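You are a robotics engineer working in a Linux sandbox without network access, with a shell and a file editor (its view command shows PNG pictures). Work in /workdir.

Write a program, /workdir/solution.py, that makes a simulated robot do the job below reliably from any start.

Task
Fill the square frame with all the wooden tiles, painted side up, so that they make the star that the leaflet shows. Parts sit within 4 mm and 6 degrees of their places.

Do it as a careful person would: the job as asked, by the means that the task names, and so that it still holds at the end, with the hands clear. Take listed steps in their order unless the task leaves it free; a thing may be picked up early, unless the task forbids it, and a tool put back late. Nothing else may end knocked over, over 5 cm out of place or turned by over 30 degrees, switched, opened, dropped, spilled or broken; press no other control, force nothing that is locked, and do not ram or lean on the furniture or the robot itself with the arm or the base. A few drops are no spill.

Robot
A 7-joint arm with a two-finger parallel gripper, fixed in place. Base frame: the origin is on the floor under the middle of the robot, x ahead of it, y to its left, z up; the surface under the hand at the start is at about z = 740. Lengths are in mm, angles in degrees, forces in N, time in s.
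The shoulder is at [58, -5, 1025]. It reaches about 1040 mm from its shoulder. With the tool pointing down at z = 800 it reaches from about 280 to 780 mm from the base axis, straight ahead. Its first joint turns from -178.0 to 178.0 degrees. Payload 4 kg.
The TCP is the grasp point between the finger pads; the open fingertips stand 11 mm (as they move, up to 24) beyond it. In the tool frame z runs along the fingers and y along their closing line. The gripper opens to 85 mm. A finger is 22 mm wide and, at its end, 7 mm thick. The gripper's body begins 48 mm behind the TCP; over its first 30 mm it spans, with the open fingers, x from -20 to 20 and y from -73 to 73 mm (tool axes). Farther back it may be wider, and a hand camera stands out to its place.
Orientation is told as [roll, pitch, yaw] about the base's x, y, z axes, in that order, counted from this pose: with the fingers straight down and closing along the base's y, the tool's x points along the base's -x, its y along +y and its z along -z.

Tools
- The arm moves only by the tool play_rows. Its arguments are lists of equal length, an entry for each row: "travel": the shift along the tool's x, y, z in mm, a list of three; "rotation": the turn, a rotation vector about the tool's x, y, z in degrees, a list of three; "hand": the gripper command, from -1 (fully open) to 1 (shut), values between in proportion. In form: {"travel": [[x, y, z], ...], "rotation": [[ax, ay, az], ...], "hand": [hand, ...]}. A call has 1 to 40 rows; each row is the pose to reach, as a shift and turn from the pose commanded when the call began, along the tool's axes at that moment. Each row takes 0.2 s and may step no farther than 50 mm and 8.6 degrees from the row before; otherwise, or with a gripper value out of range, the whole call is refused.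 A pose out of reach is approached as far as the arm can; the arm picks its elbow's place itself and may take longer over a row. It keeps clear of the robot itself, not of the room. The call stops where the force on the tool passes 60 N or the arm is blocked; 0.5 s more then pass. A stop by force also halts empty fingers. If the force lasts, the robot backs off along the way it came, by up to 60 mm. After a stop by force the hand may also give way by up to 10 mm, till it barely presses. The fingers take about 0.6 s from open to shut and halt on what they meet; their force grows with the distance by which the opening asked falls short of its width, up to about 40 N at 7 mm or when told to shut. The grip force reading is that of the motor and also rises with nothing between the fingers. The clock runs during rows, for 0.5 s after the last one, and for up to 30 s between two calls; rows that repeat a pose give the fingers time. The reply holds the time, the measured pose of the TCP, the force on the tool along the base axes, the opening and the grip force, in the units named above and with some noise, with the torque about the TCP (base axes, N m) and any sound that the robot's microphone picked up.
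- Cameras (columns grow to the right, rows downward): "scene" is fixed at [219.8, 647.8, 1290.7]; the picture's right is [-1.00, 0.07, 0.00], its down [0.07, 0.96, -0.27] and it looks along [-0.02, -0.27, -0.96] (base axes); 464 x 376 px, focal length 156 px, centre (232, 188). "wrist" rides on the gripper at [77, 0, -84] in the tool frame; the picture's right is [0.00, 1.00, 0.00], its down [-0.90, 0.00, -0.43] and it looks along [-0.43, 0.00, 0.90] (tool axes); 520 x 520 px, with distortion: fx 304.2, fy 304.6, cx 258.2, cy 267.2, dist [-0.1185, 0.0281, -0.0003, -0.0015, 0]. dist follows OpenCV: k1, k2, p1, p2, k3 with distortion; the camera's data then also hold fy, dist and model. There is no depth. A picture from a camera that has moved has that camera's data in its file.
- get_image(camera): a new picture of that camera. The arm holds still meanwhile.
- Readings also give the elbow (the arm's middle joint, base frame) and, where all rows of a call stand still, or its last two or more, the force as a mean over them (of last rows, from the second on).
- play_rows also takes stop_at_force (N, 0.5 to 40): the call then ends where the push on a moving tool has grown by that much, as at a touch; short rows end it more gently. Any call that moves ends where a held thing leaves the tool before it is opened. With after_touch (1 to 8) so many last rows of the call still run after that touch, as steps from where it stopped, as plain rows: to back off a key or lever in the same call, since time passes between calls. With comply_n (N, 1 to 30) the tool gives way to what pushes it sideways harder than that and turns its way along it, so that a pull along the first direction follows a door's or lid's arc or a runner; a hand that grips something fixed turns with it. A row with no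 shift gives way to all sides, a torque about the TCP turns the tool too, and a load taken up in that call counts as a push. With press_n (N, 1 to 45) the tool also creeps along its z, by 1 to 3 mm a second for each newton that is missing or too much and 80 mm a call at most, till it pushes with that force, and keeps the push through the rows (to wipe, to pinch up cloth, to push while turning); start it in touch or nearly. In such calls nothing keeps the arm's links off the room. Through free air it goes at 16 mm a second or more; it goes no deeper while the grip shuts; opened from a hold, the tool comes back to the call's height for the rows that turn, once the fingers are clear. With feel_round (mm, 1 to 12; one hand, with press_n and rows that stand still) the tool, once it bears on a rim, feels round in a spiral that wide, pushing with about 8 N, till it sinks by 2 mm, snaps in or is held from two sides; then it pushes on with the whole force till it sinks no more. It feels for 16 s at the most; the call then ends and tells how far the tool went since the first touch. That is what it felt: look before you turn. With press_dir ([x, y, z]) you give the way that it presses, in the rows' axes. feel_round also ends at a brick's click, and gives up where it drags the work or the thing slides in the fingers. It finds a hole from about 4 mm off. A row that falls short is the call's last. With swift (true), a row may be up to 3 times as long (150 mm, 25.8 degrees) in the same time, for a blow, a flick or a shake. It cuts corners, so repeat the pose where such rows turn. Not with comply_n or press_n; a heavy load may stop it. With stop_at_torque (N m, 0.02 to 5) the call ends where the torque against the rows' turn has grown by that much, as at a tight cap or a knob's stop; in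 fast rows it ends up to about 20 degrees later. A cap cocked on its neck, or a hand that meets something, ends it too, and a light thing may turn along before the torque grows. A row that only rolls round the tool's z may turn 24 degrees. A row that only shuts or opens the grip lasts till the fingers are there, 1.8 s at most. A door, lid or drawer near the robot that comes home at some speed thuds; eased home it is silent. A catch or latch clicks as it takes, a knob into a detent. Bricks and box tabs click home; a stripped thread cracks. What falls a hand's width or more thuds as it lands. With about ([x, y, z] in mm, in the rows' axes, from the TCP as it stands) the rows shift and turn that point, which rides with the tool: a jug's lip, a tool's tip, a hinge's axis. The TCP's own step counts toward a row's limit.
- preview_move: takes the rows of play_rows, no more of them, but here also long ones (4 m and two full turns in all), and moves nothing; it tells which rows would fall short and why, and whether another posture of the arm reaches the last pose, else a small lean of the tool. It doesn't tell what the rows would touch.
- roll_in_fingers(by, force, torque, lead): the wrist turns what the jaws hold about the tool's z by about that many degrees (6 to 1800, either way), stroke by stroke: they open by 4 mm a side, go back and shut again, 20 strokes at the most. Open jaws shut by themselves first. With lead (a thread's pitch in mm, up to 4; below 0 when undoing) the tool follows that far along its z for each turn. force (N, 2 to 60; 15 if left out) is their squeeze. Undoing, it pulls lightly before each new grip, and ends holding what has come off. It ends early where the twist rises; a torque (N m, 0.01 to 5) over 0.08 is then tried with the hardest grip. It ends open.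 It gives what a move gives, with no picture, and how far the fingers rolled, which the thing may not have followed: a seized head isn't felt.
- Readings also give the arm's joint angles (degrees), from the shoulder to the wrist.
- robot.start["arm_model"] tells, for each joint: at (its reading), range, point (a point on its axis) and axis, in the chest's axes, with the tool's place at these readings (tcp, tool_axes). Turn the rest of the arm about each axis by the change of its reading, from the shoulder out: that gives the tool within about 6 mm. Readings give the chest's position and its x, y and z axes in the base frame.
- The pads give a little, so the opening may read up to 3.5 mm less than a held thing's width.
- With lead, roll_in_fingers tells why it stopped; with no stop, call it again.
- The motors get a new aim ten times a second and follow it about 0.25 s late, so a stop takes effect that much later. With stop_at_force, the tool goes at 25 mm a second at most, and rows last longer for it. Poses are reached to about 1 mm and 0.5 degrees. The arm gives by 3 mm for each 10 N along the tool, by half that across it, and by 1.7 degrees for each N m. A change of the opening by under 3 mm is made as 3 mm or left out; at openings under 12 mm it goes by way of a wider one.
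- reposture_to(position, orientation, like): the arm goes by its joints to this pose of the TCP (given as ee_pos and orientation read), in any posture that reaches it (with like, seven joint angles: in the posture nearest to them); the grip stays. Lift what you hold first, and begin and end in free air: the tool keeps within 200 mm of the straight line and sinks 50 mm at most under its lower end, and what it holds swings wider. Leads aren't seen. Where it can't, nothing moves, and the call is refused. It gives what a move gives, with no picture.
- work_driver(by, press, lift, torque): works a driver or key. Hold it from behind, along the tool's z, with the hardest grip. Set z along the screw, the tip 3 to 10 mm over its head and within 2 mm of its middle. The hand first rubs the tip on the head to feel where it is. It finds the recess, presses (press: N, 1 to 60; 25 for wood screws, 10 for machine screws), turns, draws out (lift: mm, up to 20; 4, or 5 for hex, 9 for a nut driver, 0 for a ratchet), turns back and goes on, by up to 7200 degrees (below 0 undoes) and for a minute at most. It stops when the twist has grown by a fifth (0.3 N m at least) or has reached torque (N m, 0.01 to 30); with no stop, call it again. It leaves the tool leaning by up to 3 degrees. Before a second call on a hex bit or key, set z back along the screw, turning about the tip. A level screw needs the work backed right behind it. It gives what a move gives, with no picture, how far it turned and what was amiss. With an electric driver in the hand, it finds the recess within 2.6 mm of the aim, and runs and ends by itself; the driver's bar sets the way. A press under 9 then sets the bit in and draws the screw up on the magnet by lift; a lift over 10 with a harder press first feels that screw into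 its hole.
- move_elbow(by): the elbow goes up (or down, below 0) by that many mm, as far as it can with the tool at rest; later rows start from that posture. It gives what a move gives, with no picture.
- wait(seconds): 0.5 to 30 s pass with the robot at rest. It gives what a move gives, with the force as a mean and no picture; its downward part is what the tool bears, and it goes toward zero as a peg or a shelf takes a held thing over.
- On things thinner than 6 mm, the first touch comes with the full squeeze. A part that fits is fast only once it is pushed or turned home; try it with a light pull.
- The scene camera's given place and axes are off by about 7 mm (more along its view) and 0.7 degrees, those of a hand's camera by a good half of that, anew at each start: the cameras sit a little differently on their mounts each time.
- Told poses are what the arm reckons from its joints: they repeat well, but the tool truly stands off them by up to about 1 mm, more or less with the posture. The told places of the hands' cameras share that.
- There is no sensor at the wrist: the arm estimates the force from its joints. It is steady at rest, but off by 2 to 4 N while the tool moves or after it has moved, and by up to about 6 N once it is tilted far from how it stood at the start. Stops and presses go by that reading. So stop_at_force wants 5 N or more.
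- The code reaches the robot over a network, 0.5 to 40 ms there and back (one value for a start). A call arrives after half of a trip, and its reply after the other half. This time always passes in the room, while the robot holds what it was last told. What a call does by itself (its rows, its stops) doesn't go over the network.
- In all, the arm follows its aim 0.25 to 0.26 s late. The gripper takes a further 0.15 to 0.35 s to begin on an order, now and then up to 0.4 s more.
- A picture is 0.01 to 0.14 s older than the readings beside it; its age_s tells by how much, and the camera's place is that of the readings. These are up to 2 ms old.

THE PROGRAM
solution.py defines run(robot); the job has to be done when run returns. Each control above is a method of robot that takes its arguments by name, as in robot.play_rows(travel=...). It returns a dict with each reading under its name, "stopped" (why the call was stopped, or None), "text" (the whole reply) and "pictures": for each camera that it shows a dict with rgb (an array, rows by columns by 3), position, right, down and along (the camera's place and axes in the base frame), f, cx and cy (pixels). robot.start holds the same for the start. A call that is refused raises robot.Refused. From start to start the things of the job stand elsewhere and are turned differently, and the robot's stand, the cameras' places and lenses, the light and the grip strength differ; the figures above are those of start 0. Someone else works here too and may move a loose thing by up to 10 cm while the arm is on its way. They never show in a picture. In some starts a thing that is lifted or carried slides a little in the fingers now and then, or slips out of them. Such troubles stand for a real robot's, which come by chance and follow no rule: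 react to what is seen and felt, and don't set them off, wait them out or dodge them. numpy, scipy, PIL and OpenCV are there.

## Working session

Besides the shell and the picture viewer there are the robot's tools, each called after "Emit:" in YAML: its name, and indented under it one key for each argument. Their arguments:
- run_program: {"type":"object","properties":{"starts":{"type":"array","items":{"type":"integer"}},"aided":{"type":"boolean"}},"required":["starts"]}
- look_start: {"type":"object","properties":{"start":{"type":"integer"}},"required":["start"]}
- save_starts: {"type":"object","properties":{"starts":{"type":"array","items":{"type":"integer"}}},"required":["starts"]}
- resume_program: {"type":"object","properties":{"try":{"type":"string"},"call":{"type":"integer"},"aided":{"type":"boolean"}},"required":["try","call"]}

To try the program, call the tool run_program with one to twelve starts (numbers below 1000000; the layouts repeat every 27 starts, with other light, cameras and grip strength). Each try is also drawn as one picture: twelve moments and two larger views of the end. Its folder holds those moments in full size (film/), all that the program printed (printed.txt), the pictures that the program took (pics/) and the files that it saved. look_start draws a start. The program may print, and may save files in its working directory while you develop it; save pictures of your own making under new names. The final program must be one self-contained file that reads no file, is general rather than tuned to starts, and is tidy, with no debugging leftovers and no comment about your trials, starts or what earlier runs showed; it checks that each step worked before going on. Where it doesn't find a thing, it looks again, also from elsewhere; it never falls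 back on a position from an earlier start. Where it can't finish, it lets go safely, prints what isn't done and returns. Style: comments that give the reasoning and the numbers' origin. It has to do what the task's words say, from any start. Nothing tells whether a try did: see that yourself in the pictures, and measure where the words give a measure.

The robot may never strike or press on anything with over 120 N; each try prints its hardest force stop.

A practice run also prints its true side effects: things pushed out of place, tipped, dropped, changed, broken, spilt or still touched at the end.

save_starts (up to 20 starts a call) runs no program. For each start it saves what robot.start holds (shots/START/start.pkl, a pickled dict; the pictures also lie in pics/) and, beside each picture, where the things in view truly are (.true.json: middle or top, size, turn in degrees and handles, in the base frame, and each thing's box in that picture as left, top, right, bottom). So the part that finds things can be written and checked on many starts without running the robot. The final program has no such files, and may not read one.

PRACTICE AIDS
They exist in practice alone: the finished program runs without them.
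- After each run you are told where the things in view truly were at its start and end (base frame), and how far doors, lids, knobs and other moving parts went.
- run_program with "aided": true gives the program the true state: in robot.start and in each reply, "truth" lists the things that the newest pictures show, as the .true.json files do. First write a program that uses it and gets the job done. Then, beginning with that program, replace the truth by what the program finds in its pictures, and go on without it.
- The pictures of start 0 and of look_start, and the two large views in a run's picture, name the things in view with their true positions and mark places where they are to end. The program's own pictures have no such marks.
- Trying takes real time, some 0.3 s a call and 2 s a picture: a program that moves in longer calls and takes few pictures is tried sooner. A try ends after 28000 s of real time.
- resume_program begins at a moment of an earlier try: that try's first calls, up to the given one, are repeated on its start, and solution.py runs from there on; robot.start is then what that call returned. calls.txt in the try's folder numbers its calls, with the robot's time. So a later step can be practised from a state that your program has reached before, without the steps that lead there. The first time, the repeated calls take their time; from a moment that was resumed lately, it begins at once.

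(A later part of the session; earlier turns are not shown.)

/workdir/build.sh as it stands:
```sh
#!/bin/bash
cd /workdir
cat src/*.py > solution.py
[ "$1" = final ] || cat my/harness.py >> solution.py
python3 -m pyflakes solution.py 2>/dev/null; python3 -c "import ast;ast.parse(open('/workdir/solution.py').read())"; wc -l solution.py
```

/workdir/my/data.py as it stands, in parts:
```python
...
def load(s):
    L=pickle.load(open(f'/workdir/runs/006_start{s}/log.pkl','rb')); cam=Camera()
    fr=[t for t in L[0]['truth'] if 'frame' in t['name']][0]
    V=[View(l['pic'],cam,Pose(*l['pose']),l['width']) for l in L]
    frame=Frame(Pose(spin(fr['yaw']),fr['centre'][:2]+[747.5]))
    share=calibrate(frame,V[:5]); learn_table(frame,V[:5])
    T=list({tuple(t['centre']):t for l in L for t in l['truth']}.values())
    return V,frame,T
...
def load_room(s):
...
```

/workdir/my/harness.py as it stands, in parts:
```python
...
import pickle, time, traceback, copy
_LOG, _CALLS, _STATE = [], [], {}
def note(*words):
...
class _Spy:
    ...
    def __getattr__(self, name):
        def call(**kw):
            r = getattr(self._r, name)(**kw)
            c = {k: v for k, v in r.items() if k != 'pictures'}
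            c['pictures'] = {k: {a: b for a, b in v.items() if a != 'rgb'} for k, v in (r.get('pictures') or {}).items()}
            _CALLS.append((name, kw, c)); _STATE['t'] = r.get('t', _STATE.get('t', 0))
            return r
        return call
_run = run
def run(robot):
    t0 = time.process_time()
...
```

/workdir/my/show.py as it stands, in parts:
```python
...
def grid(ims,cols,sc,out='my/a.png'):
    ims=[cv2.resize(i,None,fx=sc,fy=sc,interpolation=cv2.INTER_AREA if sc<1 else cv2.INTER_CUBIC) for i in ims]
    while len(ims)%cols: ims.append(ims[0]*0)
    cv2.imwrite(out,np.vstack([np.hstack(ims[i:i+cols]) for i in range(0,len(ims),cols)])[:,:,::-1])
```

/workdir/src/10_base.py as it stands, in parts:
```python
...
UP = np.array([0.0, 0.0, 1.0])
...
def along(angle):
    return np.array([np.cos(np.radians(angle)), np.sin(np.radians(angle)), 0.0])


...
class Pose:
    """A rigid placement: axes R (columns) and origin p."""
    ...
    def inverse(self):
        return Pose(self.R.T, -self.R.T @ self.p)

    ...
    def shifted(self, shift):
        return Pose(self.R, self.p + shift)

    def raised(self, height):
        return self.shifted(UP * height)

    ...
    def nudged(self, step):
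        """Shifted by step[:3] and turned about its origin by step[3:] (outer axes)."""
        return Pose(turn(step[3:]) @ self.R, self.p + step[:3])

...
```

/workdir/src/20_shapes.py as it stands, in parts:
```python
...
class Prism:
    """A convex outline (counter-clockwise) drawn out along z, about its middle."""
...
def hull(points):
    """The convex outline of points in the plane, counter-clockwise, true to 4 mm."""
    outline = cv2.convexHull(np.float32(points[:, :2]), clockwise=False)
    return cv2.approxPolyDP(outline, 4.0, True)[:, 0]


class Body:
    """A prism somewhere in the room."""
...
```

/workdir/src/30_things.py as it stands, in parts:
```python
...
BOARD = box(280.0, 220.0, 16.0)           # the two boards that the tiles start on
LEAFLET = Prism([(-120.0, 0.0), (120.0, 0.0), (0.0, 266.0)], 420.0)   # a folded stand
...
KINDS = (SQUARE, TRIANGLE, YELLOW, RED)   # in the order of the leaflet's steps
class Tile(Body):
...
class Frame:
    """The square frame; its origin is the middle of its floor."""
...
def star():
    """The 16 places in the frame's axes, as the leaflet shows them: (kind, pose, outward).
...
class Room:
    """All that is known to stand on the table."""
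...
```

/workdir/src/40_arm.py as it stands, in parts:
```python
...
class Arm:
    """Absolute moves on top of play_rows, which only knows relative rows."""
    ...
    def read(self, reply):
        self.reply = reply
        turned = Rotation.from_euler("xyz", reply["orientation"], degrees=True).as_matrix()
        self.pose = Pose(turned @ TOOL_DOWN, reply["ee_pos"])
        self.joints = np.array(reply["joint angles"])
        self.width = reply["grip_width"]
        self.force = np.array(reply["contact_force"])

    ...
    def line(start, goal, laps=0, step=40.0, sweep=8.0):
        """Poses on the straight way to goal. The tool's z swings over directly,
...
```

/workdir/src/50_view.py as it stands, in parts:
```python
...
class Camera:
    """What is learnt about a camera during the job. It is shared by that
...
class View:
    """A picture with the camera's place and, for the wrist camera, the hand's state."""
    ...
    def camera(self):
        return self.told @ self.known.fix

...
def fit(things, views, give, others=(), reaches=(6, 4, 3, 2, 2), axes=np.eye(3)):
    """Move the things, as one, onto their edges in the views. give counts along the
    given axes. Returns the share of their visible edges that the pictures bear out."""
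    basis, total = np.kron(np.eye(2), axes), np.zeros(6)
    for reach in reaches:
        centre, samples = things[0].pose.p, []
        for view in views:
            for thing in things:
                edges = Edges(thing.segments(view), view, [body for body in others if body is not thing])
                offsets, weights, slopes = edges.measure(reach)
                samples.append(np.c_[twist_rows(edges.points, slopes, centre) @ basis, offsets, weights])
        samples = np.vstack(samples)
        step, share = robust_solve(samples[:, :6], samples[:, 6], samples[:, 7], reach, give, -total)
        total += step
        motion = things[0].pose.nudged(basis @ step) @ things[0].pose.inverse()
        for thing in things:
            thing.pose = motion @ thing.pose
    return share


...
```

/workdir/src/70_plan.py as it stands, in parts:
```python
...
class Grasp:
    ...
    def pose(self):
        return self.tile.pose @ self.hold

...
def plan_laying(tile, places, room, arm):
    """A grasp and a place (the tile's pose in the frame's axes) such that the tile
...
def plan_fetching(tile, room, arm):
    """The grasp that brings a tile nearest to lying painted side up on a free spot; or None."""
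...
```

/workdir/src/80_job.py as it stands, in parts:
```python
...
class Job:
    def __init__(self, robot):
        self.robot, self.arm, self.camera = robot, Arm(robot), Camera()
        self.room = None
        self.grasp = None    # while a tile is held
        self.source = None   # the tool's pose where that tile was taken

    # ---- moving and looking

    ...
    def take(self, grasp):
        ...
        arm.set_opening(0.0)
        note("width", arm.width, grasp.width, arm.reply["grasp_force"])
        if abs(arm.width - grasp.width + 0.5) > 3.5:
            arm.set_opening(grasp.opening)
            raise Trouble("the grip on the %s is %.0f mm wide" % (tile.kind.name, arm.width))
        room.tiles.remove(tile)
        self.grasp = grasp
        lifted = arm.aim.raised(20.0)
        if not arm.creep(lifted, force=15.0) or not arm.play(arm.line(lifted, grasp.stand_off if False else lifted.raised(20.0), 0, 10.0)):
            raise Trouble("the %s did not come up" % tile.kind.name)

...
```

```bash
cd /workdir && python3 - <<'E'
import re
s=open('src/80_job.py').read()
s=s.replace("""arm.line(lifted, grasp.stand_off if False else lifted.raised(20.0), 0, 10.0)""","""arm.line(lifted, lifted.raised(20.0), 0, 10.0)""")
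s=s.replace("""        self.source = None   # the tool's pose where that tile was taken
""","""        self.source = None   # the tool's pose where that tile was taken
        self.focus = None    # where to look first if something goes wrong
""")
open('src/80_job.py','w').write(s)
E
ls /tmp/*.pkl; cat my/t4.py; cat > my/t9.py <<'E'
import sys; sys.path.insert(0,'/workdir/my')
exec(open('/workdir/my/data.py').read())
class R: pass
for s in map(int,sys.argv[1:]):
    V,room,T=load_room(s)
    r=R(); r.start=pickle.load(open(f'/workdir/shots/{s%27}/start.pkl','rb')); arm=Arm(r)
    ring = [arm.shoulder + along(angle) * 380.0 for angle in range(0, 360, 30)]
    room.bounds = Body(Prism(hull(np.vstack([room.table.corners, ring])), 4000.0), Pose())
    K={k.name:k for k in KINDS}
    D=pickle.load(open(f'/tmp/tiles{s}.pkl','rb'))
    room.tiles=[Tile(K[n],Pose(Rr,p)) for n,Rr,p in D]
    places=[(k,p.shifted(o)) for k,p,o in star()]
    for t in room.tiles:
        t0=time.time()
        pl=plan_laying(t,[p for k,p in places if k is t.kind],room,arm); t1=time.time()
        g=None if pl else plan_fetching(t,room,arm)
        print(s,t.kind.name,t.pose.p.round(),round(t.tilt),'lay' if pl else 'fetch' if g else 'NONE', (pl[0] if pl else g) and ((pl[0] if pl else g).pose.R[:,2],round((pl[0] if pl else g).cost,2)),'%.1f %.1f'%(t1-t0,time.time()-t1))
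E
python3 my/t9.py 27
```

```text
/tmp/room27.pkl
/tmp/room31.pkl
/tmp/room32.pkl
/tmp/room37.pkl
/tmp/room42.pkl
/tmp/room48.pkl
/tmp/room49.pkl
/tmp/room50.pkl
/tmp/room53.pkl
/tmp/tiles27.pkl
/tmp/tiles31.pkl
/tmp/tiles32.pkl
/tmp/tiles37.pkl
/tmp/tiles42.pkl
/tmp/tiles48.pkl
/tmp/tiles49.pkl
/tmp/tiles50.pkl
/tmp/tiles53.pkl
exec(open('/workdir/my/data.py').read())
verbose=len(sys.argv)>1
for s in map(int,sys.argv[1:]) if verbose else STARTS:
    if not verbose: note=lambda *a:None
    V,room,T=load_room(s); t=time.time()
    un=update_tiles(V[5:],room); print([(k.name,p.round()) for k,p in un]); print('START',s,round(time.time()-t,1),[sum(t.kind is k for t in room.tiles) for k in KINDS])
    pickle.dump([(KINDS.index(t.kind),t.pose.R,t.pose.p) for t in room.tiles],open(f'/tmp/tiles{s}.pkl','wb'))
    left=list(room.tiles); errs=[]
    for tr in T:
        if tr['name'][-4:]!='tile': continue
        c=lambda t:t.pose([LEG/6*(t.kind is TRIANGLE),0,0])
        m=min(room.tiles,key=lambda t:np.linalg.norm(c(t)-tr['centre'])); e=c(m)-tr['centre']
        if np.linalg.norm(e)<20 and m in left: left.remove(m)
        errs.append(e)
        if np.linalg.norm(e)>2.5 or abs(m.tilt-tr['tilt'])>2.5: print('  ',tr['name'],tr['centre'],tr['tilt'],'got',m.kind.name,e,round(m.tilt))
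    print('   extra',[(t.kind.name,t.pose.p,round(t.tilt)) for t in left],'med',np.median(errs,0))Traceback (most recent call last):
  File "/workdir/my/t9.py", line 11, in <module>
    room.tiles=[Tile(K[n],Pose(Rr,p)) for n,Rr,p in D]
                     ~^^^
KeyError: 3
```

```bash
cd /workdir && sed -i 's/Tile(K\[n\]/Tile(KINDS[n]/' my/t9.py && python3 my/t9.py 27 50
```

```text
27 red diamond [454. 191. 769.] 0 lay (array([-0.,  0., -1.]), np.float64(0.0)) 0.2 0.0
27 red diamond [245. 648. 769.] 0 lay (array([-0.,  0., -1.]), np.float64(0.0)) 0.1 0.0
27 red diamond [ 32. 738. 769.] 0 lay (array([-0.15,  0.15, -0.98]), np.float64(1.15)) 0.1 0.0
27 red diamond [421. 348. 769.] 0 lay (array([-0.,  0., -1.]), np.float64(0.0)) 0.2 0.0
27 yellow diamond [  7. 596. 758.] 48 lay (array([ 0.53,  0.44, -0.72]), np.float64(2.01)) 0.1 0.0
27 yellow diamond [367. 299. 766.] 0 lay (array([-0., -0., -1.]), np.float64(0.0)) 0.2 0.0
27 yellow diamond [545. 212. 766.] 0 lay (array([ 0., -0., -1.]), np.float64(0.0)) 0.2 0.0
27 yellow diamond [ 70. 823. 766.] 0 lay (array([ 0.23,  0.34, -0.91]), np.float64(2.3)) 0.1 0.0
27 green square [-39. 701. 764.] 0 lay (array([ 0., -0., -1.]), np.float64(0.0)) 0.3 0.0
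27 green square [513.  99. 759.] 22 lay (array([-0.05,  0.24, -0.97]), np.float64(1.18)) 0.2 0.0
27 green square [636. 295. 759.] 26 lay (array([-0.15,  0.06, -0.99]), np.float64(2.12)) 0.1 0.0
27 green square [178. 696. 764.] 0 lay (array([-0.,  0., -1.]), np.float64(0.0)) 0.2 0.0
27 white triangle [612. 234. 764.] 0 lay (array([ 0.,  0., -1.]), np.float64(0.0)) 0.1 0.0
27 white triangle [483. 280. 764.] 0 lay (array([-0.,  0., -1.]), np.float64(0.0)) 0.1 0.0
27 white triangle [147. 570. 764.] 0 lay (array([-0., -0., -1.]), np.float64(0.0)) 0.1 0.0
27 white triangle [123. 759. 764.] 0 lay (array([-0.1 ,  0.18, -0.98]), np.float64(1.15)) 0.1 0.0
50 red diamond [101. 703. 769.] 0 lay (array([-0.,  0., -1.]), np.float64(0.0)) 0.1 0.0
50 red diamond [510. 279. 769.] 0 lay (array([-0.,  0., -1.]), np.float64(0.0)) 0.2 0.0
50 red diamond [266. 587. 769.] 0 lay (array([ 0.,  0., -1.]), np.float64(0.0)) 0.2 0.0
50 yellow diamond [645. 153. 766.] 0 lay (array([ 0., -0., -1.]), np.float64(0.0)) 0.2 0.0
50 yellow diamond [118. 560. 764.] 20 lay (array([ 0.23,  0.25, -0.94]), np.float64(0.25)) 0.2 0.0
50 yellow diamond [182. 779. 766.] 0 lay (array([ 0.24,  0.2 , -0.95]), np.float64(1.73)) 0.1 0.0
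50 green square [249. 518. 764.] 0 lay (array([-0.,  0., -1.]), np.float64(0.0)) 0.3 0.0
50 green square [596. 311. 764.] 0 lay (array([ 0., -0., -1.]), np.float64(0.0)) 0.3 0.0
50 green square [  5. 655. 757.] 32 lay (array([ 0.24, -0.05, -0.97]), np.float64(1.68)) 0.1 0.0
50 white triangle [194. 538. 764.] 0 lay (array([-0., -0., -1.]), np.float64(0.52)) 0.1 0.0
50 white triangle [578. 216. 764.] 0 lay (array([-0., -0., -1.]), np.float64(0.0)) 0.1 0.0
50 white triangle [283. 762. 748.] 0 lay (array([ 0.38,  0.15, -0.91]), np.float64(3.23)) 0.1 0.0
fetch: cost 2.8, of it release 1.1, fall 37 16.0 [ 0.04  0.03 -1.  ] [0.  0.8 0.6]
50 white triangle [754. 234. 754.] 88 fetch (array([ 0.04,  0.03, -1.  ]), np.float64(1.71)) 0.0 0.3
```

```bash
cd /workdir && ./build.sh
```

```text
1746 solution.py
```

Emit:
run_program:
  starts: [1]

```text
start 1: the program ran to its end; ended at 565 s after 272 calls; force stops 0; side effects: none; picture: runs/008_start1/film.png
truly, at the start (base frame, mm): square tile frame middle [459.0, 497.0, 748.0], turned -44.0 degrees; square tile middle [49.0, 686.0, 758.0], turned -39.0 degrees; square tile middle [367.0, 630.0, 764.0], turned 162.0 degrees; square tile middle [632.0, 155.0, 764.0], turned 32.0 degrees; square tile middle [608.0, 380.0, 764.0], turned -40.0 degrees; triangle tile middle [229.0, 519.0, 764.0], turned 57.0 degrees; triangle tile middle [202.0, 634.0, 764.0], turned 50.0 degrees; triangle tile middle [619.0, 259.0, 764.0], turned 45.0 degrees; triangle tile middle [792.0, 207.0, 752.0], turned 39.0 degrees; diamond tile middle [160.0, 581.0, 766.0], turned -44.0 degrees; diamond tile middle [179.0, 753.0, 766.0], turned -39.0 degrees; diamond tile middle [462.0, 282.0, 766.0], turned -105.0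 degrees; diamond tile middle [690.0, 199.0, 766.0], turned -47.0 degrees; diamond tile middle [134.0, 696.0, 769.0], turned -43.0 degrees; diamond tile middle [278.0, 581.0, 769.0], turned -43.0 degrees; diamond tile middle [573.0, 211.0, 769.0], turned -40.0 degrees
truly, at the end (base frame, mm): square tile frame middle [457.0, 496.0, 748.0], turned -44.0 degrees; square tile middle [49.0, 686.0, 758.0], turned -39.0 degrees; square tile middle [377.0, 495.0, 755.0], turned 136.0 degrees; square tile middle [471.0, 479.0, 755.0], turned 40.0 degrees; square tile middle [457.0, 576.0, 755.0], turned -44.0 degrees; triangle tile middle [229.0, 519.0, 764.0], turned 57.0 degrees; triangle tile middle [202.0, 634.0, 764.0], turned 50.0 degrees; triangle tile middle [619.0, 259.0, 764.0], turned 45.0 degrees; triangle tile middle [792.0, 207.0, 752.0], turned 39.0 degrees; diamond tile middle [160.0, 581.0, 766.0], turned -44.0 degrees; diamond tile middle [179.0, 753.0, 766.0], turned -39.0 degrees; diamond tile middle [690.0, 199.0, 766.0], turned -47.0 degrees; diamond tile middle [134.0, 696.0, 769.0], turned -43.0 degrees; diamond tile middle [278.0, 581.0, 769.0], turned -43.0 degrees; diamond tile middle [573.0, 211.0, 769.0], turned -40.0 degrees; diamond tile middle [557.0, 327.0, 769.0], turned -45.0 degrees
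@ self.R.T)]
                                   ~~~~~~~~~~~^^^^^^^^^^^^^^^^^^^^
  File "solution.py", line 33, in turn_vector
    return Rotation.from_matrix(matrix).as_rotvec(degrees=True)
           ~~~~~~~~~~~~~~~~~~~~^^^^^^^^
  File "scipy/spatial/transform/_rotation.pyx", line 1143, in scipy.spatial.transform._rotation.Rotation.from_matrix
ValueError: Non-positive determinant (left-handed or null coordinate frame) in rotation matrix 0: [[ 9.22091954e-18  7.18058101e-18 -1.06246432e-13]
 [ 4.79824633e-18  3.73655925e-18 -5.52902832e-14]
 [-9.44846978e-14 -7.35814807e-14  1.08904078e-09]].

t 564.9 cpu 105 troubles 5 [66 122] a green square does not lie as it should|[93 183] the frame is not where it was|[130 259] the frame is not where it was|[166 330] the frame is not where it was|[201 398] the frame is not where it was
```

```bash
cd /workdir; cut -c1-200 runs/008_start1/log.txt | head -120
```

```text
[1 0] frame? 1.0 0.99 [464. 497. 748.]
[3 6] frame? 1.0 0.99 [461. 495. 748.]
[11 20] frame? 1.0 0.99 [461. 496. 748.]
[11 20] camera [ 2.24 -2.28 -0.05] frame [457.6 497.1 747.5] 45.6
[31 48] board? 1.21 0.69 [204.3 638.6 748. ] 141.5
[31 48] board? 1.19 0.74 [622.2 263.3 748. ] 136.0
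[31 48] board? 1.06 0.36 [951.5 -51.8 748. ] 135.3
[31 48] leaflet? 1.6 [513. 702. 740.] 29.9
[31 48] tile? red diamond [567. 208. 762.] 5 share 0.91 area 1742 [571.3 211.1 769.5] 0
[31 48] tile? red diamond [277. 577. 762.] 5 share 0.90 area 1638 [276.4 581.3 769.5] 0
[31 48] tile? red diamond [129. 701. 762.] 5 share 0.96 area 1689 [132.3 695.9 769.5] 0
[31 48] tile? red diamond [556. 330. 762.] 5 share 0.91 area 1389 [556.3 327.3 769.5] 0
[31 48] tile? yellow diamond [157. 578. 762.] 5 share 0.95 area 1669 [158.8 581.3 766.5] 0
[31 48] tile? yellow diamond [177. 757. 762.] 5 share 0.94 area 1753 [177.8 752.9 766.5] 0
[31 48] tile? yellow diamond [687. 197. 762.] 5 share 0.94 area 1534 [688.2 199.8 766.5] 0
[31 48] tile? yellow diamond [459. 281. 762.] 3 share 0.94 area 1432 [460.4 281.8 766. ] 3
[31 48] tile? green square [368. 631. 762.] 5 share 0.87 area 1908 [366.1 629.9 764. ] 0
[31 48] tile? green square [630. 155. 762.] 4 share 0.98 area 1706 [630.2 155.5 764. ] 0
[31 48] tile? green square [608. 382. 762.] 5 share 0.98 area 1551 [606.5 380.4 764. ] 0
[31 48] tile? green square [ 47. 685. 762.] 5 share 0.80 area 1440 [ 47.  686.2 757.6] 33
[31 48] tile? white triangle [621. 264. 762.] 5 share 0.97 area 1081 [622.  263.6 764. ] 0
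[31 48] tile? white triangle [204. 638. 762.] 5 share 0.97 area 1064 [204.3 638.3 764. ] 0
[31 48] tile? white triangle [230. 523. 762.] 5 share 0.93 area 1046 [230.9 523.8 764. ] 0
[31 48] tile? white triangle [790. 213. 762.] 3 share 0.95 area 722 [793.7 210.3 753.6] 89
[31 48] tile? white triangle [166. 500. 762.] 3 share 0.00 area -690 [171.4 489.3 748. ] 0
[31 48] tile? white triangle [463. 198. 762.] 5 share 0.00 area -934 [418.7 194.1 738.7] 10
[31 48] tile? white triangle [536. 123. 762.] 4 share 0.00 area -675 [488.8 120.8 747.2] 13
[33 70] take green square [367.  630.5 764. ] share 0.80 [ 0.9  0.6  0.  -0.  -0.  -0.4]
[36 76] width 46.4 46.0 32.9
[40 81] held 0.49 0.60 [-1.32  0.03 -0.   -0.    0.    0.06] [ 0.36 -0.09 -2.6   0.    5.62 -0.07]
[40 81] frame share 0.83 [ 1.02 -0.16  0.09  0.    0.    0.14]
[42 86] lay green square least 2.0 lift 2.0 err [-0.24 -0.49 -0.55  0.16  0.13  0.18] [ 1.86  0.41  2.45  0.3  -0.29  0.2 ] True high 4.4 [ 0.7 -0.8  4. ]
[45 89] held 0.58 0.70 [ 0.35 -0.17  0.03 -0.    0.    0.  ] [ 0.29 -0.12  1.9  -0.01 -5.98 -0.27]
[45 89] frame share 0.93 [-0.93 -0.25  0.05  0.    0.    0.05]
[47 93] lay green square least 2.0 lift 0.4 err [ 0.66  0.31  0.16 -0.11  0.12  0.01] [ 0.36  0.31  0.26 -0.03  0.05  0.11] True high 0.7 [2.1 0.4 0.6]
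[51 97] frame share 0.93 [-1.12 -0.54 -0.3   0.    0.    0.16]
[51 97]   laid green share 0.69 [ 0.33  0.3  -0.   -0.   -0.   -0.53]
[53 101] take green square [606.5 380.8 764. ] share 0.79 [-0.   0.5  0.  -0.  -0.   0. ]
[56 107] width 46.4 46.0 32.8
[60 113] held 0.43 0.61 [-1.05  0.27 -0.01  0.    0.   -0.16] [ 0.33  0.21 -1.87 -0.    5.51 -0.2 ]
[60 113] frame share 0.60 [-0.3   1.18  0.3  -0.    0.    0.06]
[62 118] lay green square least 2.0 lift 2.0 err [ 0.14  0.06  0.07 -0.14  0.01  0.14] [ 0.14 -0.94  1.57 -0.14  0.01  0.14] True high 3.6 [-0.9 -2.5  2.9]
[66 122] frame share 0.87 [ 0.05 -0.68  0.41 -0.   -0.   -0.39]
[66 122]   laid green share 0.93 [ 0.22 -0.08  0.   -0.21 -0.3   0.53]
[66 122] TROUBLE: a green square does not lie as it should
[72 133] frame share 0.31 [-0.14 -0.29 -0.09 -0.   -0.    0.17]
[75 141] frame? 1.0 0.95 [456. 496. 748.]
[81 155] frame share 0.18 [-0.02  0.6   0.72 -0.    0.    0.1 ]
[84 163] frame? 1.0 0.95 [456. 496. 747.]
[84 163] tile? green square [456. 578. 762.] 3 share 0.88 area 1796 [456.1 576.1 755.5] 0
[84 163] tile? green square [373. 496. 762.] 2 share 0.87 area 1627 [375.2 495.  755.5] 0
[86 171] take green square [630.5 156.8 764. ] share 0.79 [0.4 1.2 0.  0.  0.  0.1]
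[89 177] width 46.4 46.0 32.3
[93 183] held 0.70 0.54 [ 0.24  0.14 -0.06  0.   -0.    0.05] [-0.53 -0.13 -0.77  0.01  4.63 -0.03]
[93 183] frame share 0.10 [ 2.81 -1.36  0.06  0.   -0.    0.06]
[93 183] TROUBLE: the frame is not where it was
[95 185] held 0.70 0.61 [-0.1   0.03 -0.06  0.   -0.    0.  ] [ 0.03  0.03 -2.3   0.01  6.69 -0.07]
[95 185] set down [456. 464. 778.] fall 0 cost 0.0 [0. 0. 1.]
[98 190]   touched False [0.6 0.5 0.4]
[108 205] frame share 0.06 [-1.16  1.28  1.01 -0.   -0.    0.21]
[111 213] frame? 1.0 0.95 [456. 496. 747.]
[111 213] tile? green square [453. 463. 762.] 3 share 0.93 area 1759 [456.6 462.8 755.5] 0
[117 228] frame share 0.14 [-0.22 -0.34  0.67  0.    0.   -0.09]
[120 236] frame? 1.0 0.95 [456. 496. 748.]
[120 236] tile? green square [458. 577. 762.] 3 share 0.95 area 1645 [455.8 576.4 755.5] 0
[120 236] tile? green square [374. 495. 762.] 3 share 0.85 area 1641 [375.4 495.3 755.5] 0
[120 236] tile? green square [453. 463. 762.] 3 share 0.94 area 1759 [456.6 462.7 755.5] 0
[123 248] take green square [457.1 462.2 755.5] share 0.79 [ 0.5 -0.5  0.  -0.   0.  -0.1]
[126 254] width 46.4 46.0 32.4
[130 259] held 0.45 0.56 [-0.57  0.93  0.    0.    0.    0.05] [-0.14  0.53 -0.33  0.03  3.95  0.07]
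[130 259] frame share 0.07 [-1.07  2.3   0.   -0.    0.    0.07]
[130 259] TROUBLE: the frame is not where it was
[132 261] held 0.57 0.54 [-0.21  0.07 -0.02  0.   -0.   -0.09] [-0.66  0.22  0.69  0.04 -1.94  0.14]
[132 261] set down [457. 463. 778.] fall 0 cost 0.0 [ 0.07 -0.    1.  ]
[135 266]   touched False [0.1 0.3 2.2]
[145 282] frame share 0.10 [-0.82  0.2   0.05 -0.   -0.    0.43]
[147 284] frame? 1.0 0.95 [456. 496. 747.]
[147 284] tile? green square [458. 577. 762.] 3 share 0.93 area 1634 [455.7 576.3 755.5] 0
[147 284] tile? green square [373. 495. 762.] 3 share 0.84 area 1604 [375.3 495.2 755.5] 0
[147 284] tile? green square [452. 465. 762.] 3 share 0.93 area 1761 [455.9 464.9 755.5] 0
[153 299] frame share 0.02 [-0.69 -0.41  0.06  0.   -0.    0.88]
[156 308] frame? 1.0 0.95 [456. 496. 747.]
[156 308] tile? green square [458. 577. 762.] 3 share 0.90 area 1644 [455.6 576.3 755.5] 0
[156 308] tile? green square [374. 495. 762.] 3 share 0.83 area 1633 [375.2 495.2 755.5] 0
[156 308] tile? green square [453. 465. 762.] 3 share 0.91 area 1755 [455.8 464.8 755.5] 0
[159 320] take green square [456.2 464.4 755.5] share 0.73 [ 0.4 -0.5  0.  -0.   0.   0.1]
[162 325] width 46.4 46.0 32.4
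[166 330] held 0.55 0.56 [ 0.46  0.71 -0.03 -0.   -0.    0.12] [ 0.19  0.52 -1.04  0.02  4.32 -0.04]
[166 330] frame share 0.00 [-2.48 -1.31 -0.    0.   -0.    2.62]
[166 330] TROUBLE: the frame is not where it was
[168 332] held 0.69 0.58 [ 0.02 -0.05 -0.05  0.   -0.   -0.08] [ 0.03  0.   -1.84  0.02  5.57 -0.08]
[168 332] set down [456. 464. 779.] fall 0 cost 0.0 [0. 0. 1.]
[171 337]   touched False [0.4 0.5 0.5]
[181 352] frame share 0.00 [-0.08 -0.2   0.    0.    0.   -0.13]
[183 354] frame? 1.0 0.95 [456. 496. 747.]
[183 354] tile? green square [457. 578. 762.] 3 share 0.91 area 1641 [455.6 576.4 755.5] 0
[183 354] tile? green square [374. 495. 762.] 3 share 0.83 area 1629 [375.2 495.4 755.5] 0
[183 354] tile? green square [452. 465. 762.] 3 share 0.93 area 1754 [455.7 464.8 755.5] 0
[189 370] frame share 0.00 [-0.41  0.32  0.   -0.   -0.    0.83]
[192 378] frame? 1.0 0.95 [456. 496. 748.]
[192 378] tile? green square [373. 495. 762.] 3 share 0.88 area 1624 [375.3 495.4 755.5] 0
[192 378] tile? green square [457. 577. 762.] 3 share 0.95 area 1665 [455.7 576.6 755.5] 0
[192 378] tile? green square [452. 465. 762.] 3 share 0.94 area 1767 [455.7 464.8 755.5] 0
[194 388] take green square [456.7 465.  755.5] share 0.78 [ 1.   0.2  0.  -0.   0.   0.1]
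[197 393] width 46.4 46.0 32.5
[201 398] held 0.51 0.58 [-0.49 -0.34 -0.01 -0.    0.    0.07] [-0.69  0.15  0.93  0.01  3.7   0.25]
[201 398] frame share 0.00 [-0.  0. -0. -0.  0. -0.]
[201 398] TROUBLE: the frame is not where it was
[203 400] held 0.45 0.61 [-0.78  0.79 -0.    0.   -0.    0.1 ] [ 0.01  0.43 -0.7   0.01  5.59  0.06]
[203 400] set down [474. 482. 777.] fall 0 cost 0.0 [ 0.1 -0.   1. ]
[206 406]   touched True [ 0.3 -0.3  4.3]
[216 422] frame share 0.00 [-0.  0. -0.  0. -0. -0.]
[218 425] frame? 1.0 0.95 [456. 496. 747.]
[218 425] tile? green square [374. 495. 762.] 2 share 0.79 area 1676 [375.2 495.1 755.5] 0
[218 425] tile? green square [458. 578. 762.] 3 share 0.86 area 1717 [455.8 576.5 755.5] 0
[218 425] tile? green square [467. 479. 762.] 3 share 0.92 area 1774 [470.4 478.7 755.5] 0
[218 425] tile? white triangle [522. 418. 762.] 2 share 0.00 area -557 [530.8 444.8 747.3] 5
[218 425] tile? white triangle [373. 550. 762.] 2 share 0.71 area 57 [377.9 547.2 745.2] 179
[218 425] tile? white triangle [429. 600. 762.] 2 share 0.67 area 37 [411.1 580.7 745.6] 175
[224 441] frame share 0.00 [-1.97  0.03  0.    0.   -0.    6.03]
```

View /workdir/runs/008_start1/film.png

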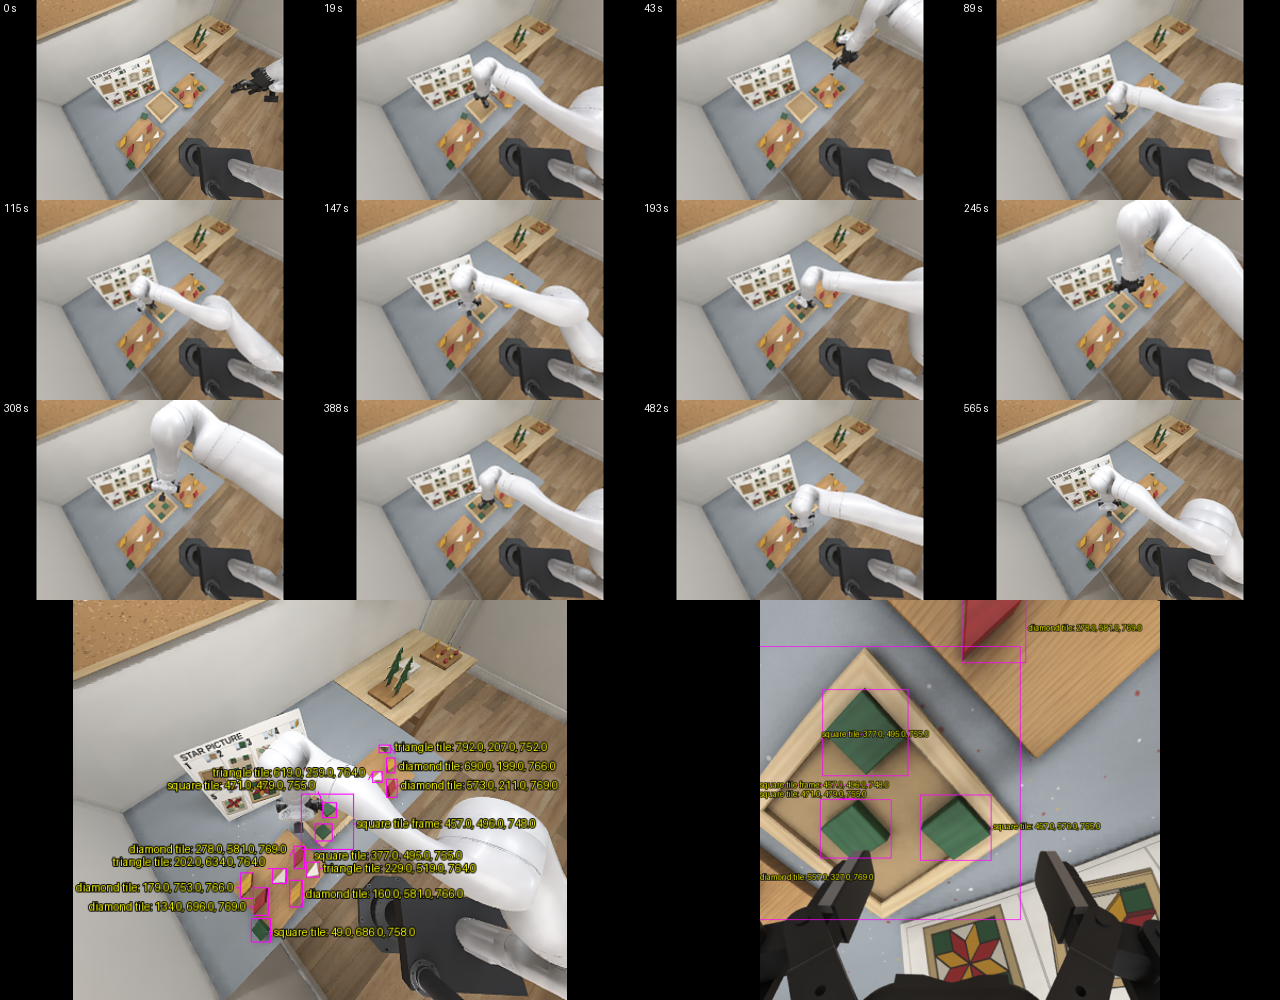

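```bash
cd /workdir && python3 - <<'E'
s=open('src/50_view.py').read()
s=s.replace("""        motion = things[0].pose.nudged(basis @ step) @ things[0].pose.inverse()
""","""        motion = Pose(p=centre).nudged(basis @ step) @ Pose(p=-centre)
""")
open('src/50_view.py','w').write(s)
s=open('my/harness.py').read()
s=s.replace("""            _CALLS.append((name, kw, c));""","""            if name == 'get_image' and _STATE.get('job'): c['snap'] = _snap(_STATE['job'])
            _CALLS.append((name, kw, c));""")
s=s.replace("""_run = run
""","""def _snap(job):
    P = lambda q: (q.R.copy(), q.p.copy())
    r, g = job.room, job.grasp
    d = dict(fix=P(job.camera.fix), table=job.camera.table.copy(), tool=P(job.arm.pose), aim=P(job.arm.aim), width=job.arm.width, joints=job.arm.joints, opening=job.arm.opening)
    if r:
        d['room'] = dict(frame=P(r.frame.pose), table=r.table.shape.outline, bounds=r.bounds.shape.outline, boards=[P(b.pose) for b in r.boards],
                         leaflet=r.leaflet and P(r.leaflet.pose), tiles=[(KINDS.index(t.kind), P(t.pose)) for t in r.tiles])
    if g:
        d['grasp'] = (KINDS.index(g.tile.kind), P(g.hold), g.width, g.opening)
    return d
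_init = Job.__init__
def _job_init(self, robot):
    _init(self, robot); _STATE['job'] = self
Job.__init__ = _job_init
_run = run
""")
open('my/harness.py','w').write(s)
E
cat >> my/data.py <<'E'
class Run:
    def __init__(self,name):
        self.dir=sorted(glob.glob(f'/workdir/runs/{name}*'))[0]
        self.start,self.calls=pickle.load(open(self.dir+'/calls.pkl','rb'))
        self.pics=[i+1 for i,c in enumerate(self.calls) if c[0]=='get_image']
        self.cam=Camera()
    def view(self,n,last=False):
        c=self.calls[n-1][2]; s=c['snap']; name=list(c['pictures'])[0]
        pic=dict(c['pictures'][name]); pic['rgb']=cv2.imread(f'{self.dir}/pics/{n:03d}_{name}.png')[:,:,::-1].copy()
        t=self.calls[self.pics[-1]-1][2]['snap'] if last else s
        self.cam.fix=Pose(*t['fix']); self.cam.table=t['table']
        v=View(pic,self.cam,Pose(*s['tool']),round(s['width']))
        if 'grasp' in s: v.held=[Tile(KINDS[s['grasp'][0]],v.tool@Pose(*s['grasp'][1]).inverse())]
        return v
    def room(self,n):
        d=self.calls[n-1][2]['snap']['room']; r=Room(Frame(Pose(*d['frame'])))
        r.table=Body(Prism(d['table'],40.),Pose(p=UP*720)); r.bounds=Body(Prism(d['bounds'],4000.),Pose())
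        r.boards=[Body(BOARD,Pose(*b)) for b in d['boards']]; r.leaflet=d['leaflet'] and Body(LEAFLET,Pose(*d['leaflet']))
        r.tiles=[Tile(KINDS[k],Pose(*p)) for k,p in d['tiles']]
        return r
    def arm(self,n):
        class R: pass
        r=R(); r.start=self.start; a=Arm(r); s=self.calls[n-1][2]['snap']
        a.pose,a.aim,a.width,a.joints,a.opening=Pose(*s['tool']),Pose(*s['aim']),s['width'],s['joints'],s['opening']
        return a
E
ls runs/008_start1/pics | head -50 | tr '\n' ' '; python3 - <<'E'
import cv2,sys
sys.path.insert(0,'/workdir/my'); from show import grid
grid([cv2.imread(f'/workdir/runs/008_start1/pics/{n:03d}_wrist.png')[:,:,::-1] for n in (33,40,45,51)],2,1.2,'/workdir/my/a.png')
E
```

```text
000_scene.json 000_scene.png 000_wrist.json 000_wrist.png 001_scene.json 001_scene.png 004_wrist.json 004_wrist.png 006_wrist.json 006_wrist.png 009_wrist.json 009_wrist.png 011_wrist.json 011_wrist.png 014_wrist.json 014_wrist.png 017_wrist.json 017_wrist.png 019_wrist.json 019_wrist.png 022_wrist.json 022_wrist.png 024_wrist.json 024_wrist.png 027_wrist.json 027_wrist.png 029_wrist.json 029_wrist.png 031_wrist.json 031_wrist.png 034_wrist.json 034_wrist.png 036_wrist.json 036_wrist.png 038_wrist.json 038_wrist.png 041_wrist.json 041_wrist.png 049_wrist.json 049_wrist.png 056_wrist.json 056_wrist.png 063_wrist.json 063_wrist.png 066_wrist.json 066_wrist.png 074_wrist.json 074_wrist.png 082_wrist.json 082_wrist.png [ WARN:0@0.008] global loadsave.cpp:275 findDecoder imread_('/workdir/runs/008_start1/pics/033_wrist.png'): can't open/read file: check file path/integrity
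Traceback (most recent call last):
  File "<stdin>", line 3, in <module>
TypeError: 'NoneType' object is not subscriptable
```

View /workdir/my/a.png

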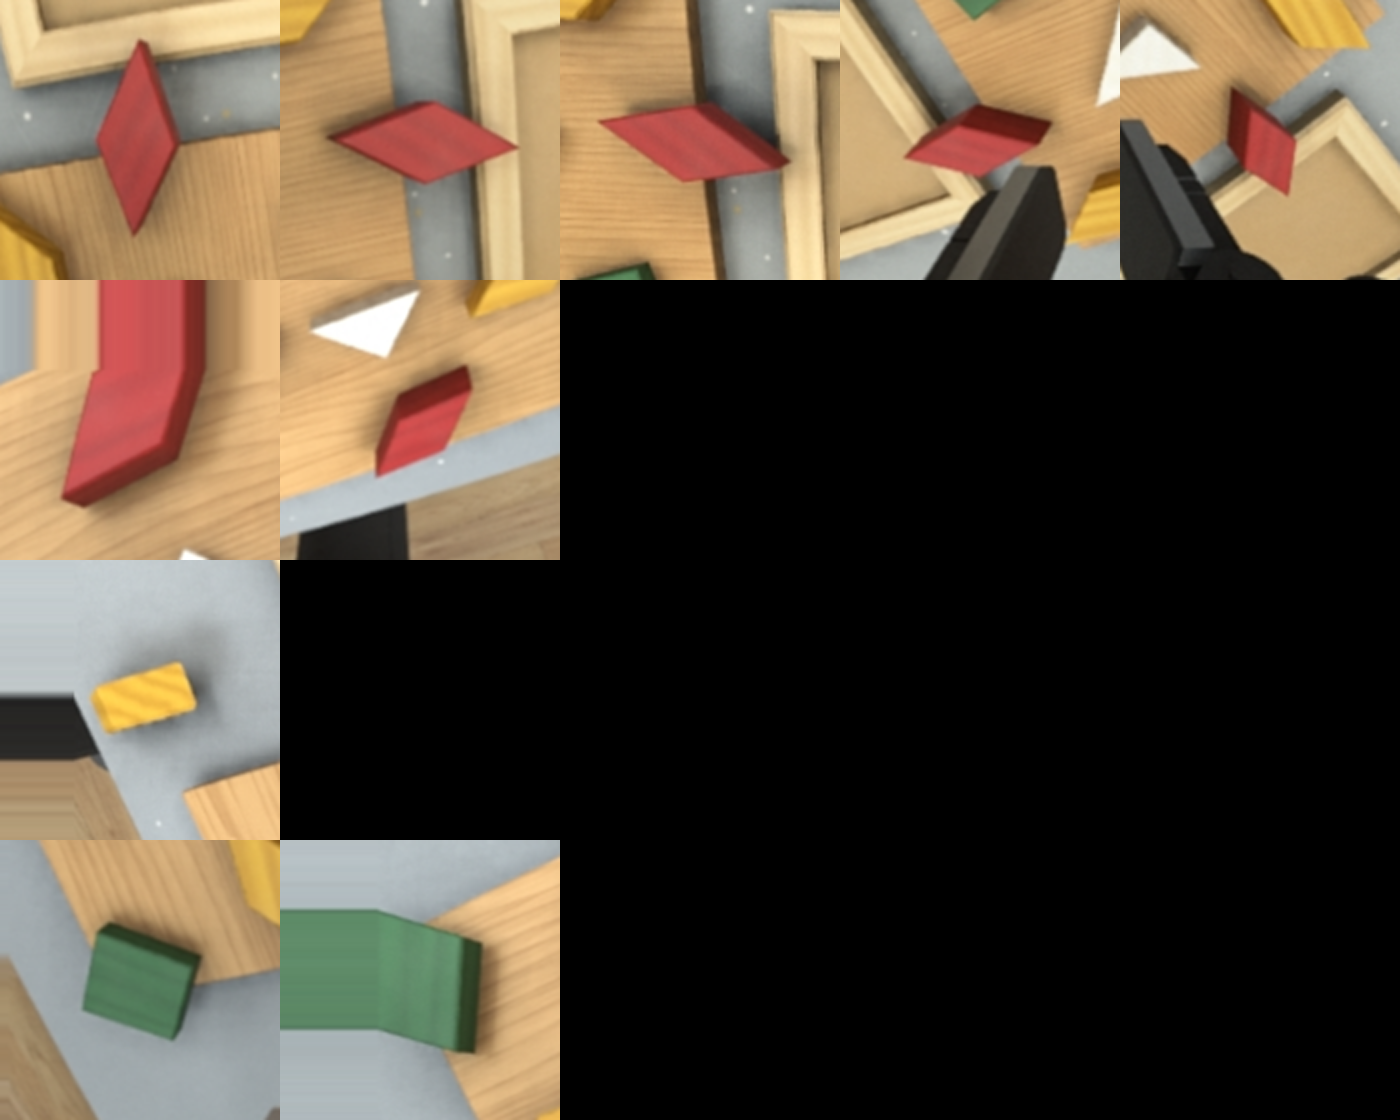

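```bash
cd /workdir && python3 - <<'E'
s=open('my/harness.py').read()
s=s.replace("""            _CALLS.append((name, kw, c));""","""            if name == 'get_image': _PICS[len(_CALLS) + 1] = cv2.imencode('.png', list(r['pictures'].values())[0]['rgb'], [cv2.IMWRITE_PNG_COMPRESSION, 1])[1]
            _CALLS.append((name, kw, c));""")
s=s.replace("_LOG, _CALLS, _STATE = [], [], {}","_LOG, _CALLS, _STATE, _PICS = [], [], {}, {}")
s+="""    ks = sorted(_PICS)
    for i in range(0, len(ks), 20): pickle.dump({k: _PICS[k] for k in ks[i:i + 20]}, open('pics%02d.pkl' % (i // 20), 'wb'))
"""
open('my/harness.py','w').write(s)
s=open('my/data.py').read()
s=s.replace("""pic['rgb']=cv2.imread(f'{self.dir}/pics/{n:03d}_{name}.png')[:,:,::-1].copy()""","""pic['rgb']=cv2.imdecode(self.png[n],1)""")
s=s.replace("""        self.cam=Camera()
""","""        self.cam=Camera(); self.png={}
        for f in glob.glob(self.dir+'/pics*.pkl'): self.png.update(pickle.load(open(f,'rb')))
""")
open('my/data.py','w').write(s)
E
./build.sh; head -20 runs/008_start1/calls.txt | cut -c1-150; ls runs/008_start1; ls runs/008_start1/pics | wc -l
```

```text
1764 solution.py
1 0.0 s get_image
2 6.0 s play_rows
3 6.0 s get_image
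4 10.1 s play_rows
5 10.1 s get_image
6 13.2 s play_rows
7 13.2 s get_image
8 16.3 s play_rows
9 16.3 s get_image
10 19.5 s play_rows
11 19.5 s get_image
12 24.7 s play_rows
13 24.7 s get_image
14 26.8 s play_rows
15 26.8 s get_image
16 29.9 s play_rows
17 30.0 s get_image
18 33.3 s play_rows
19 33.3 s get_image
20 35.0 s play_rows
calls.pkl
calls.txt
film
film.png
log.txt
pics
printed.txt
solution.py
196
```

Emit:
run_program:
  starts: [1]

```text
start 1: the program ran to its end; ended at 1005 s after 573 calls; force stops 0; side effects: none; picture: runs/009_start1/film.png
truly, at the start (base frame, mm): square tile frame middle [459.0, 497.0, 748.0], turned -44.0 degrees; square tile middle [49.0, 686.0, 758.0], turned -39.0 degrees; square tile middle [367.0, 630.0, 764.0], turned 162.0 degrees; square tile middle [632.0, 155.0, 764.0], turned 32.0 degrees; square tile middle [608.0, 380.0, 764.0], turned -40.0 degrees; triangle tile middle [229.0, 519.0, 764.0], turned 57.0 degrees; triangle tile middle [202.0, 634.0, 764.0], turned 50.0 degrees; triangle tile middle [619.0, 259.0, 764.0], turned 45.0 degrees; triangle tile middle [792.0, 207.0, 752.0], turned 39.0 degrees; diamond tile middle [160.0, 581.0, 766.0], turned -44.0 degrees; diamond tile middle [179.0, 753.0, 766.0], turned -39.0 degrees; diamond tile middle [462.0, 282.0, 766.0], turned -105.0 degrees; diamond tile middle [690.0, 199.0, 766.0], turned -47.0 degrees; diamond tile middle [134.0, 696.0, 769.0], turned -43.0 degrees; diamond tile middle [278.0, 581.0, 769.0], turned -43.0 degrees; diamond tile middle [573.0, 211.0, 769.0], turned -40.0 degrees
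truly, at the end (base frame, mm): square tile frame middle [459.0, 496.0, 748.0], turned -44.0 degrees; square tile middle [539.0, 497.0, 755.0], turned -44.0 degrees; square tile middle [459.0, 416.0, 755.0], turned 136.0 degrees; square tile middle [458.0, 577.0, 755.0], turned 46.0 degrees; square tile middle [379.0, 497.0, 755.0], turned -44.0 degrees; triangle tile middle [503.0, 543.0, 755.0], turned 46.0 degrees; triangle tile middle [414.0, 451.0, 755.0], turned -135.0 degrees; triangle tile middle [504.0, 452.0, 755.0], turned -45.0 degrees; triangle tile middle [413.0, 541.0, 755.0], turned 136.0 degrees; diamond tile middle [499.0, 514.0, 758.0], turned 1.0 degrees; diamond tile middle [418.0, 480.0, 758.0], turned 1.0 degrees; diamond tile middle [442.0, 537.0, 758.0], turned -89.0 degrees; diamond tile middle [475.0, 457.0, 758.0], turned -90.0 degrees; diamond tile middle [134.0, 696.0, 769.0], turned -43.0 degrees; diamond tile middle [278.0, 581.0, 769.0], turned -43.0 degrees; diamond tile middle [573.0, 211.0, 769.0], turned -40.0 degrees
Stopped: a yellow diamond does not lie as it should
Not laid: red diamond, red diamond, red diamond, red diamond
t 1005.1 cpu 59 troubles 13 [40 80] the frame is not where it was|[103 186] the green square does not go in|[139 242] a green square does not lie as it should|[212 374] the frame is not where it was|[242 421] the frame is not where it was|[272 468] the frame is not where it was|[347 590] the frame is not where it was|[383 652] a green square does not lie as it should|[456 787] the frame is not where it was|[485 839] a green
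```

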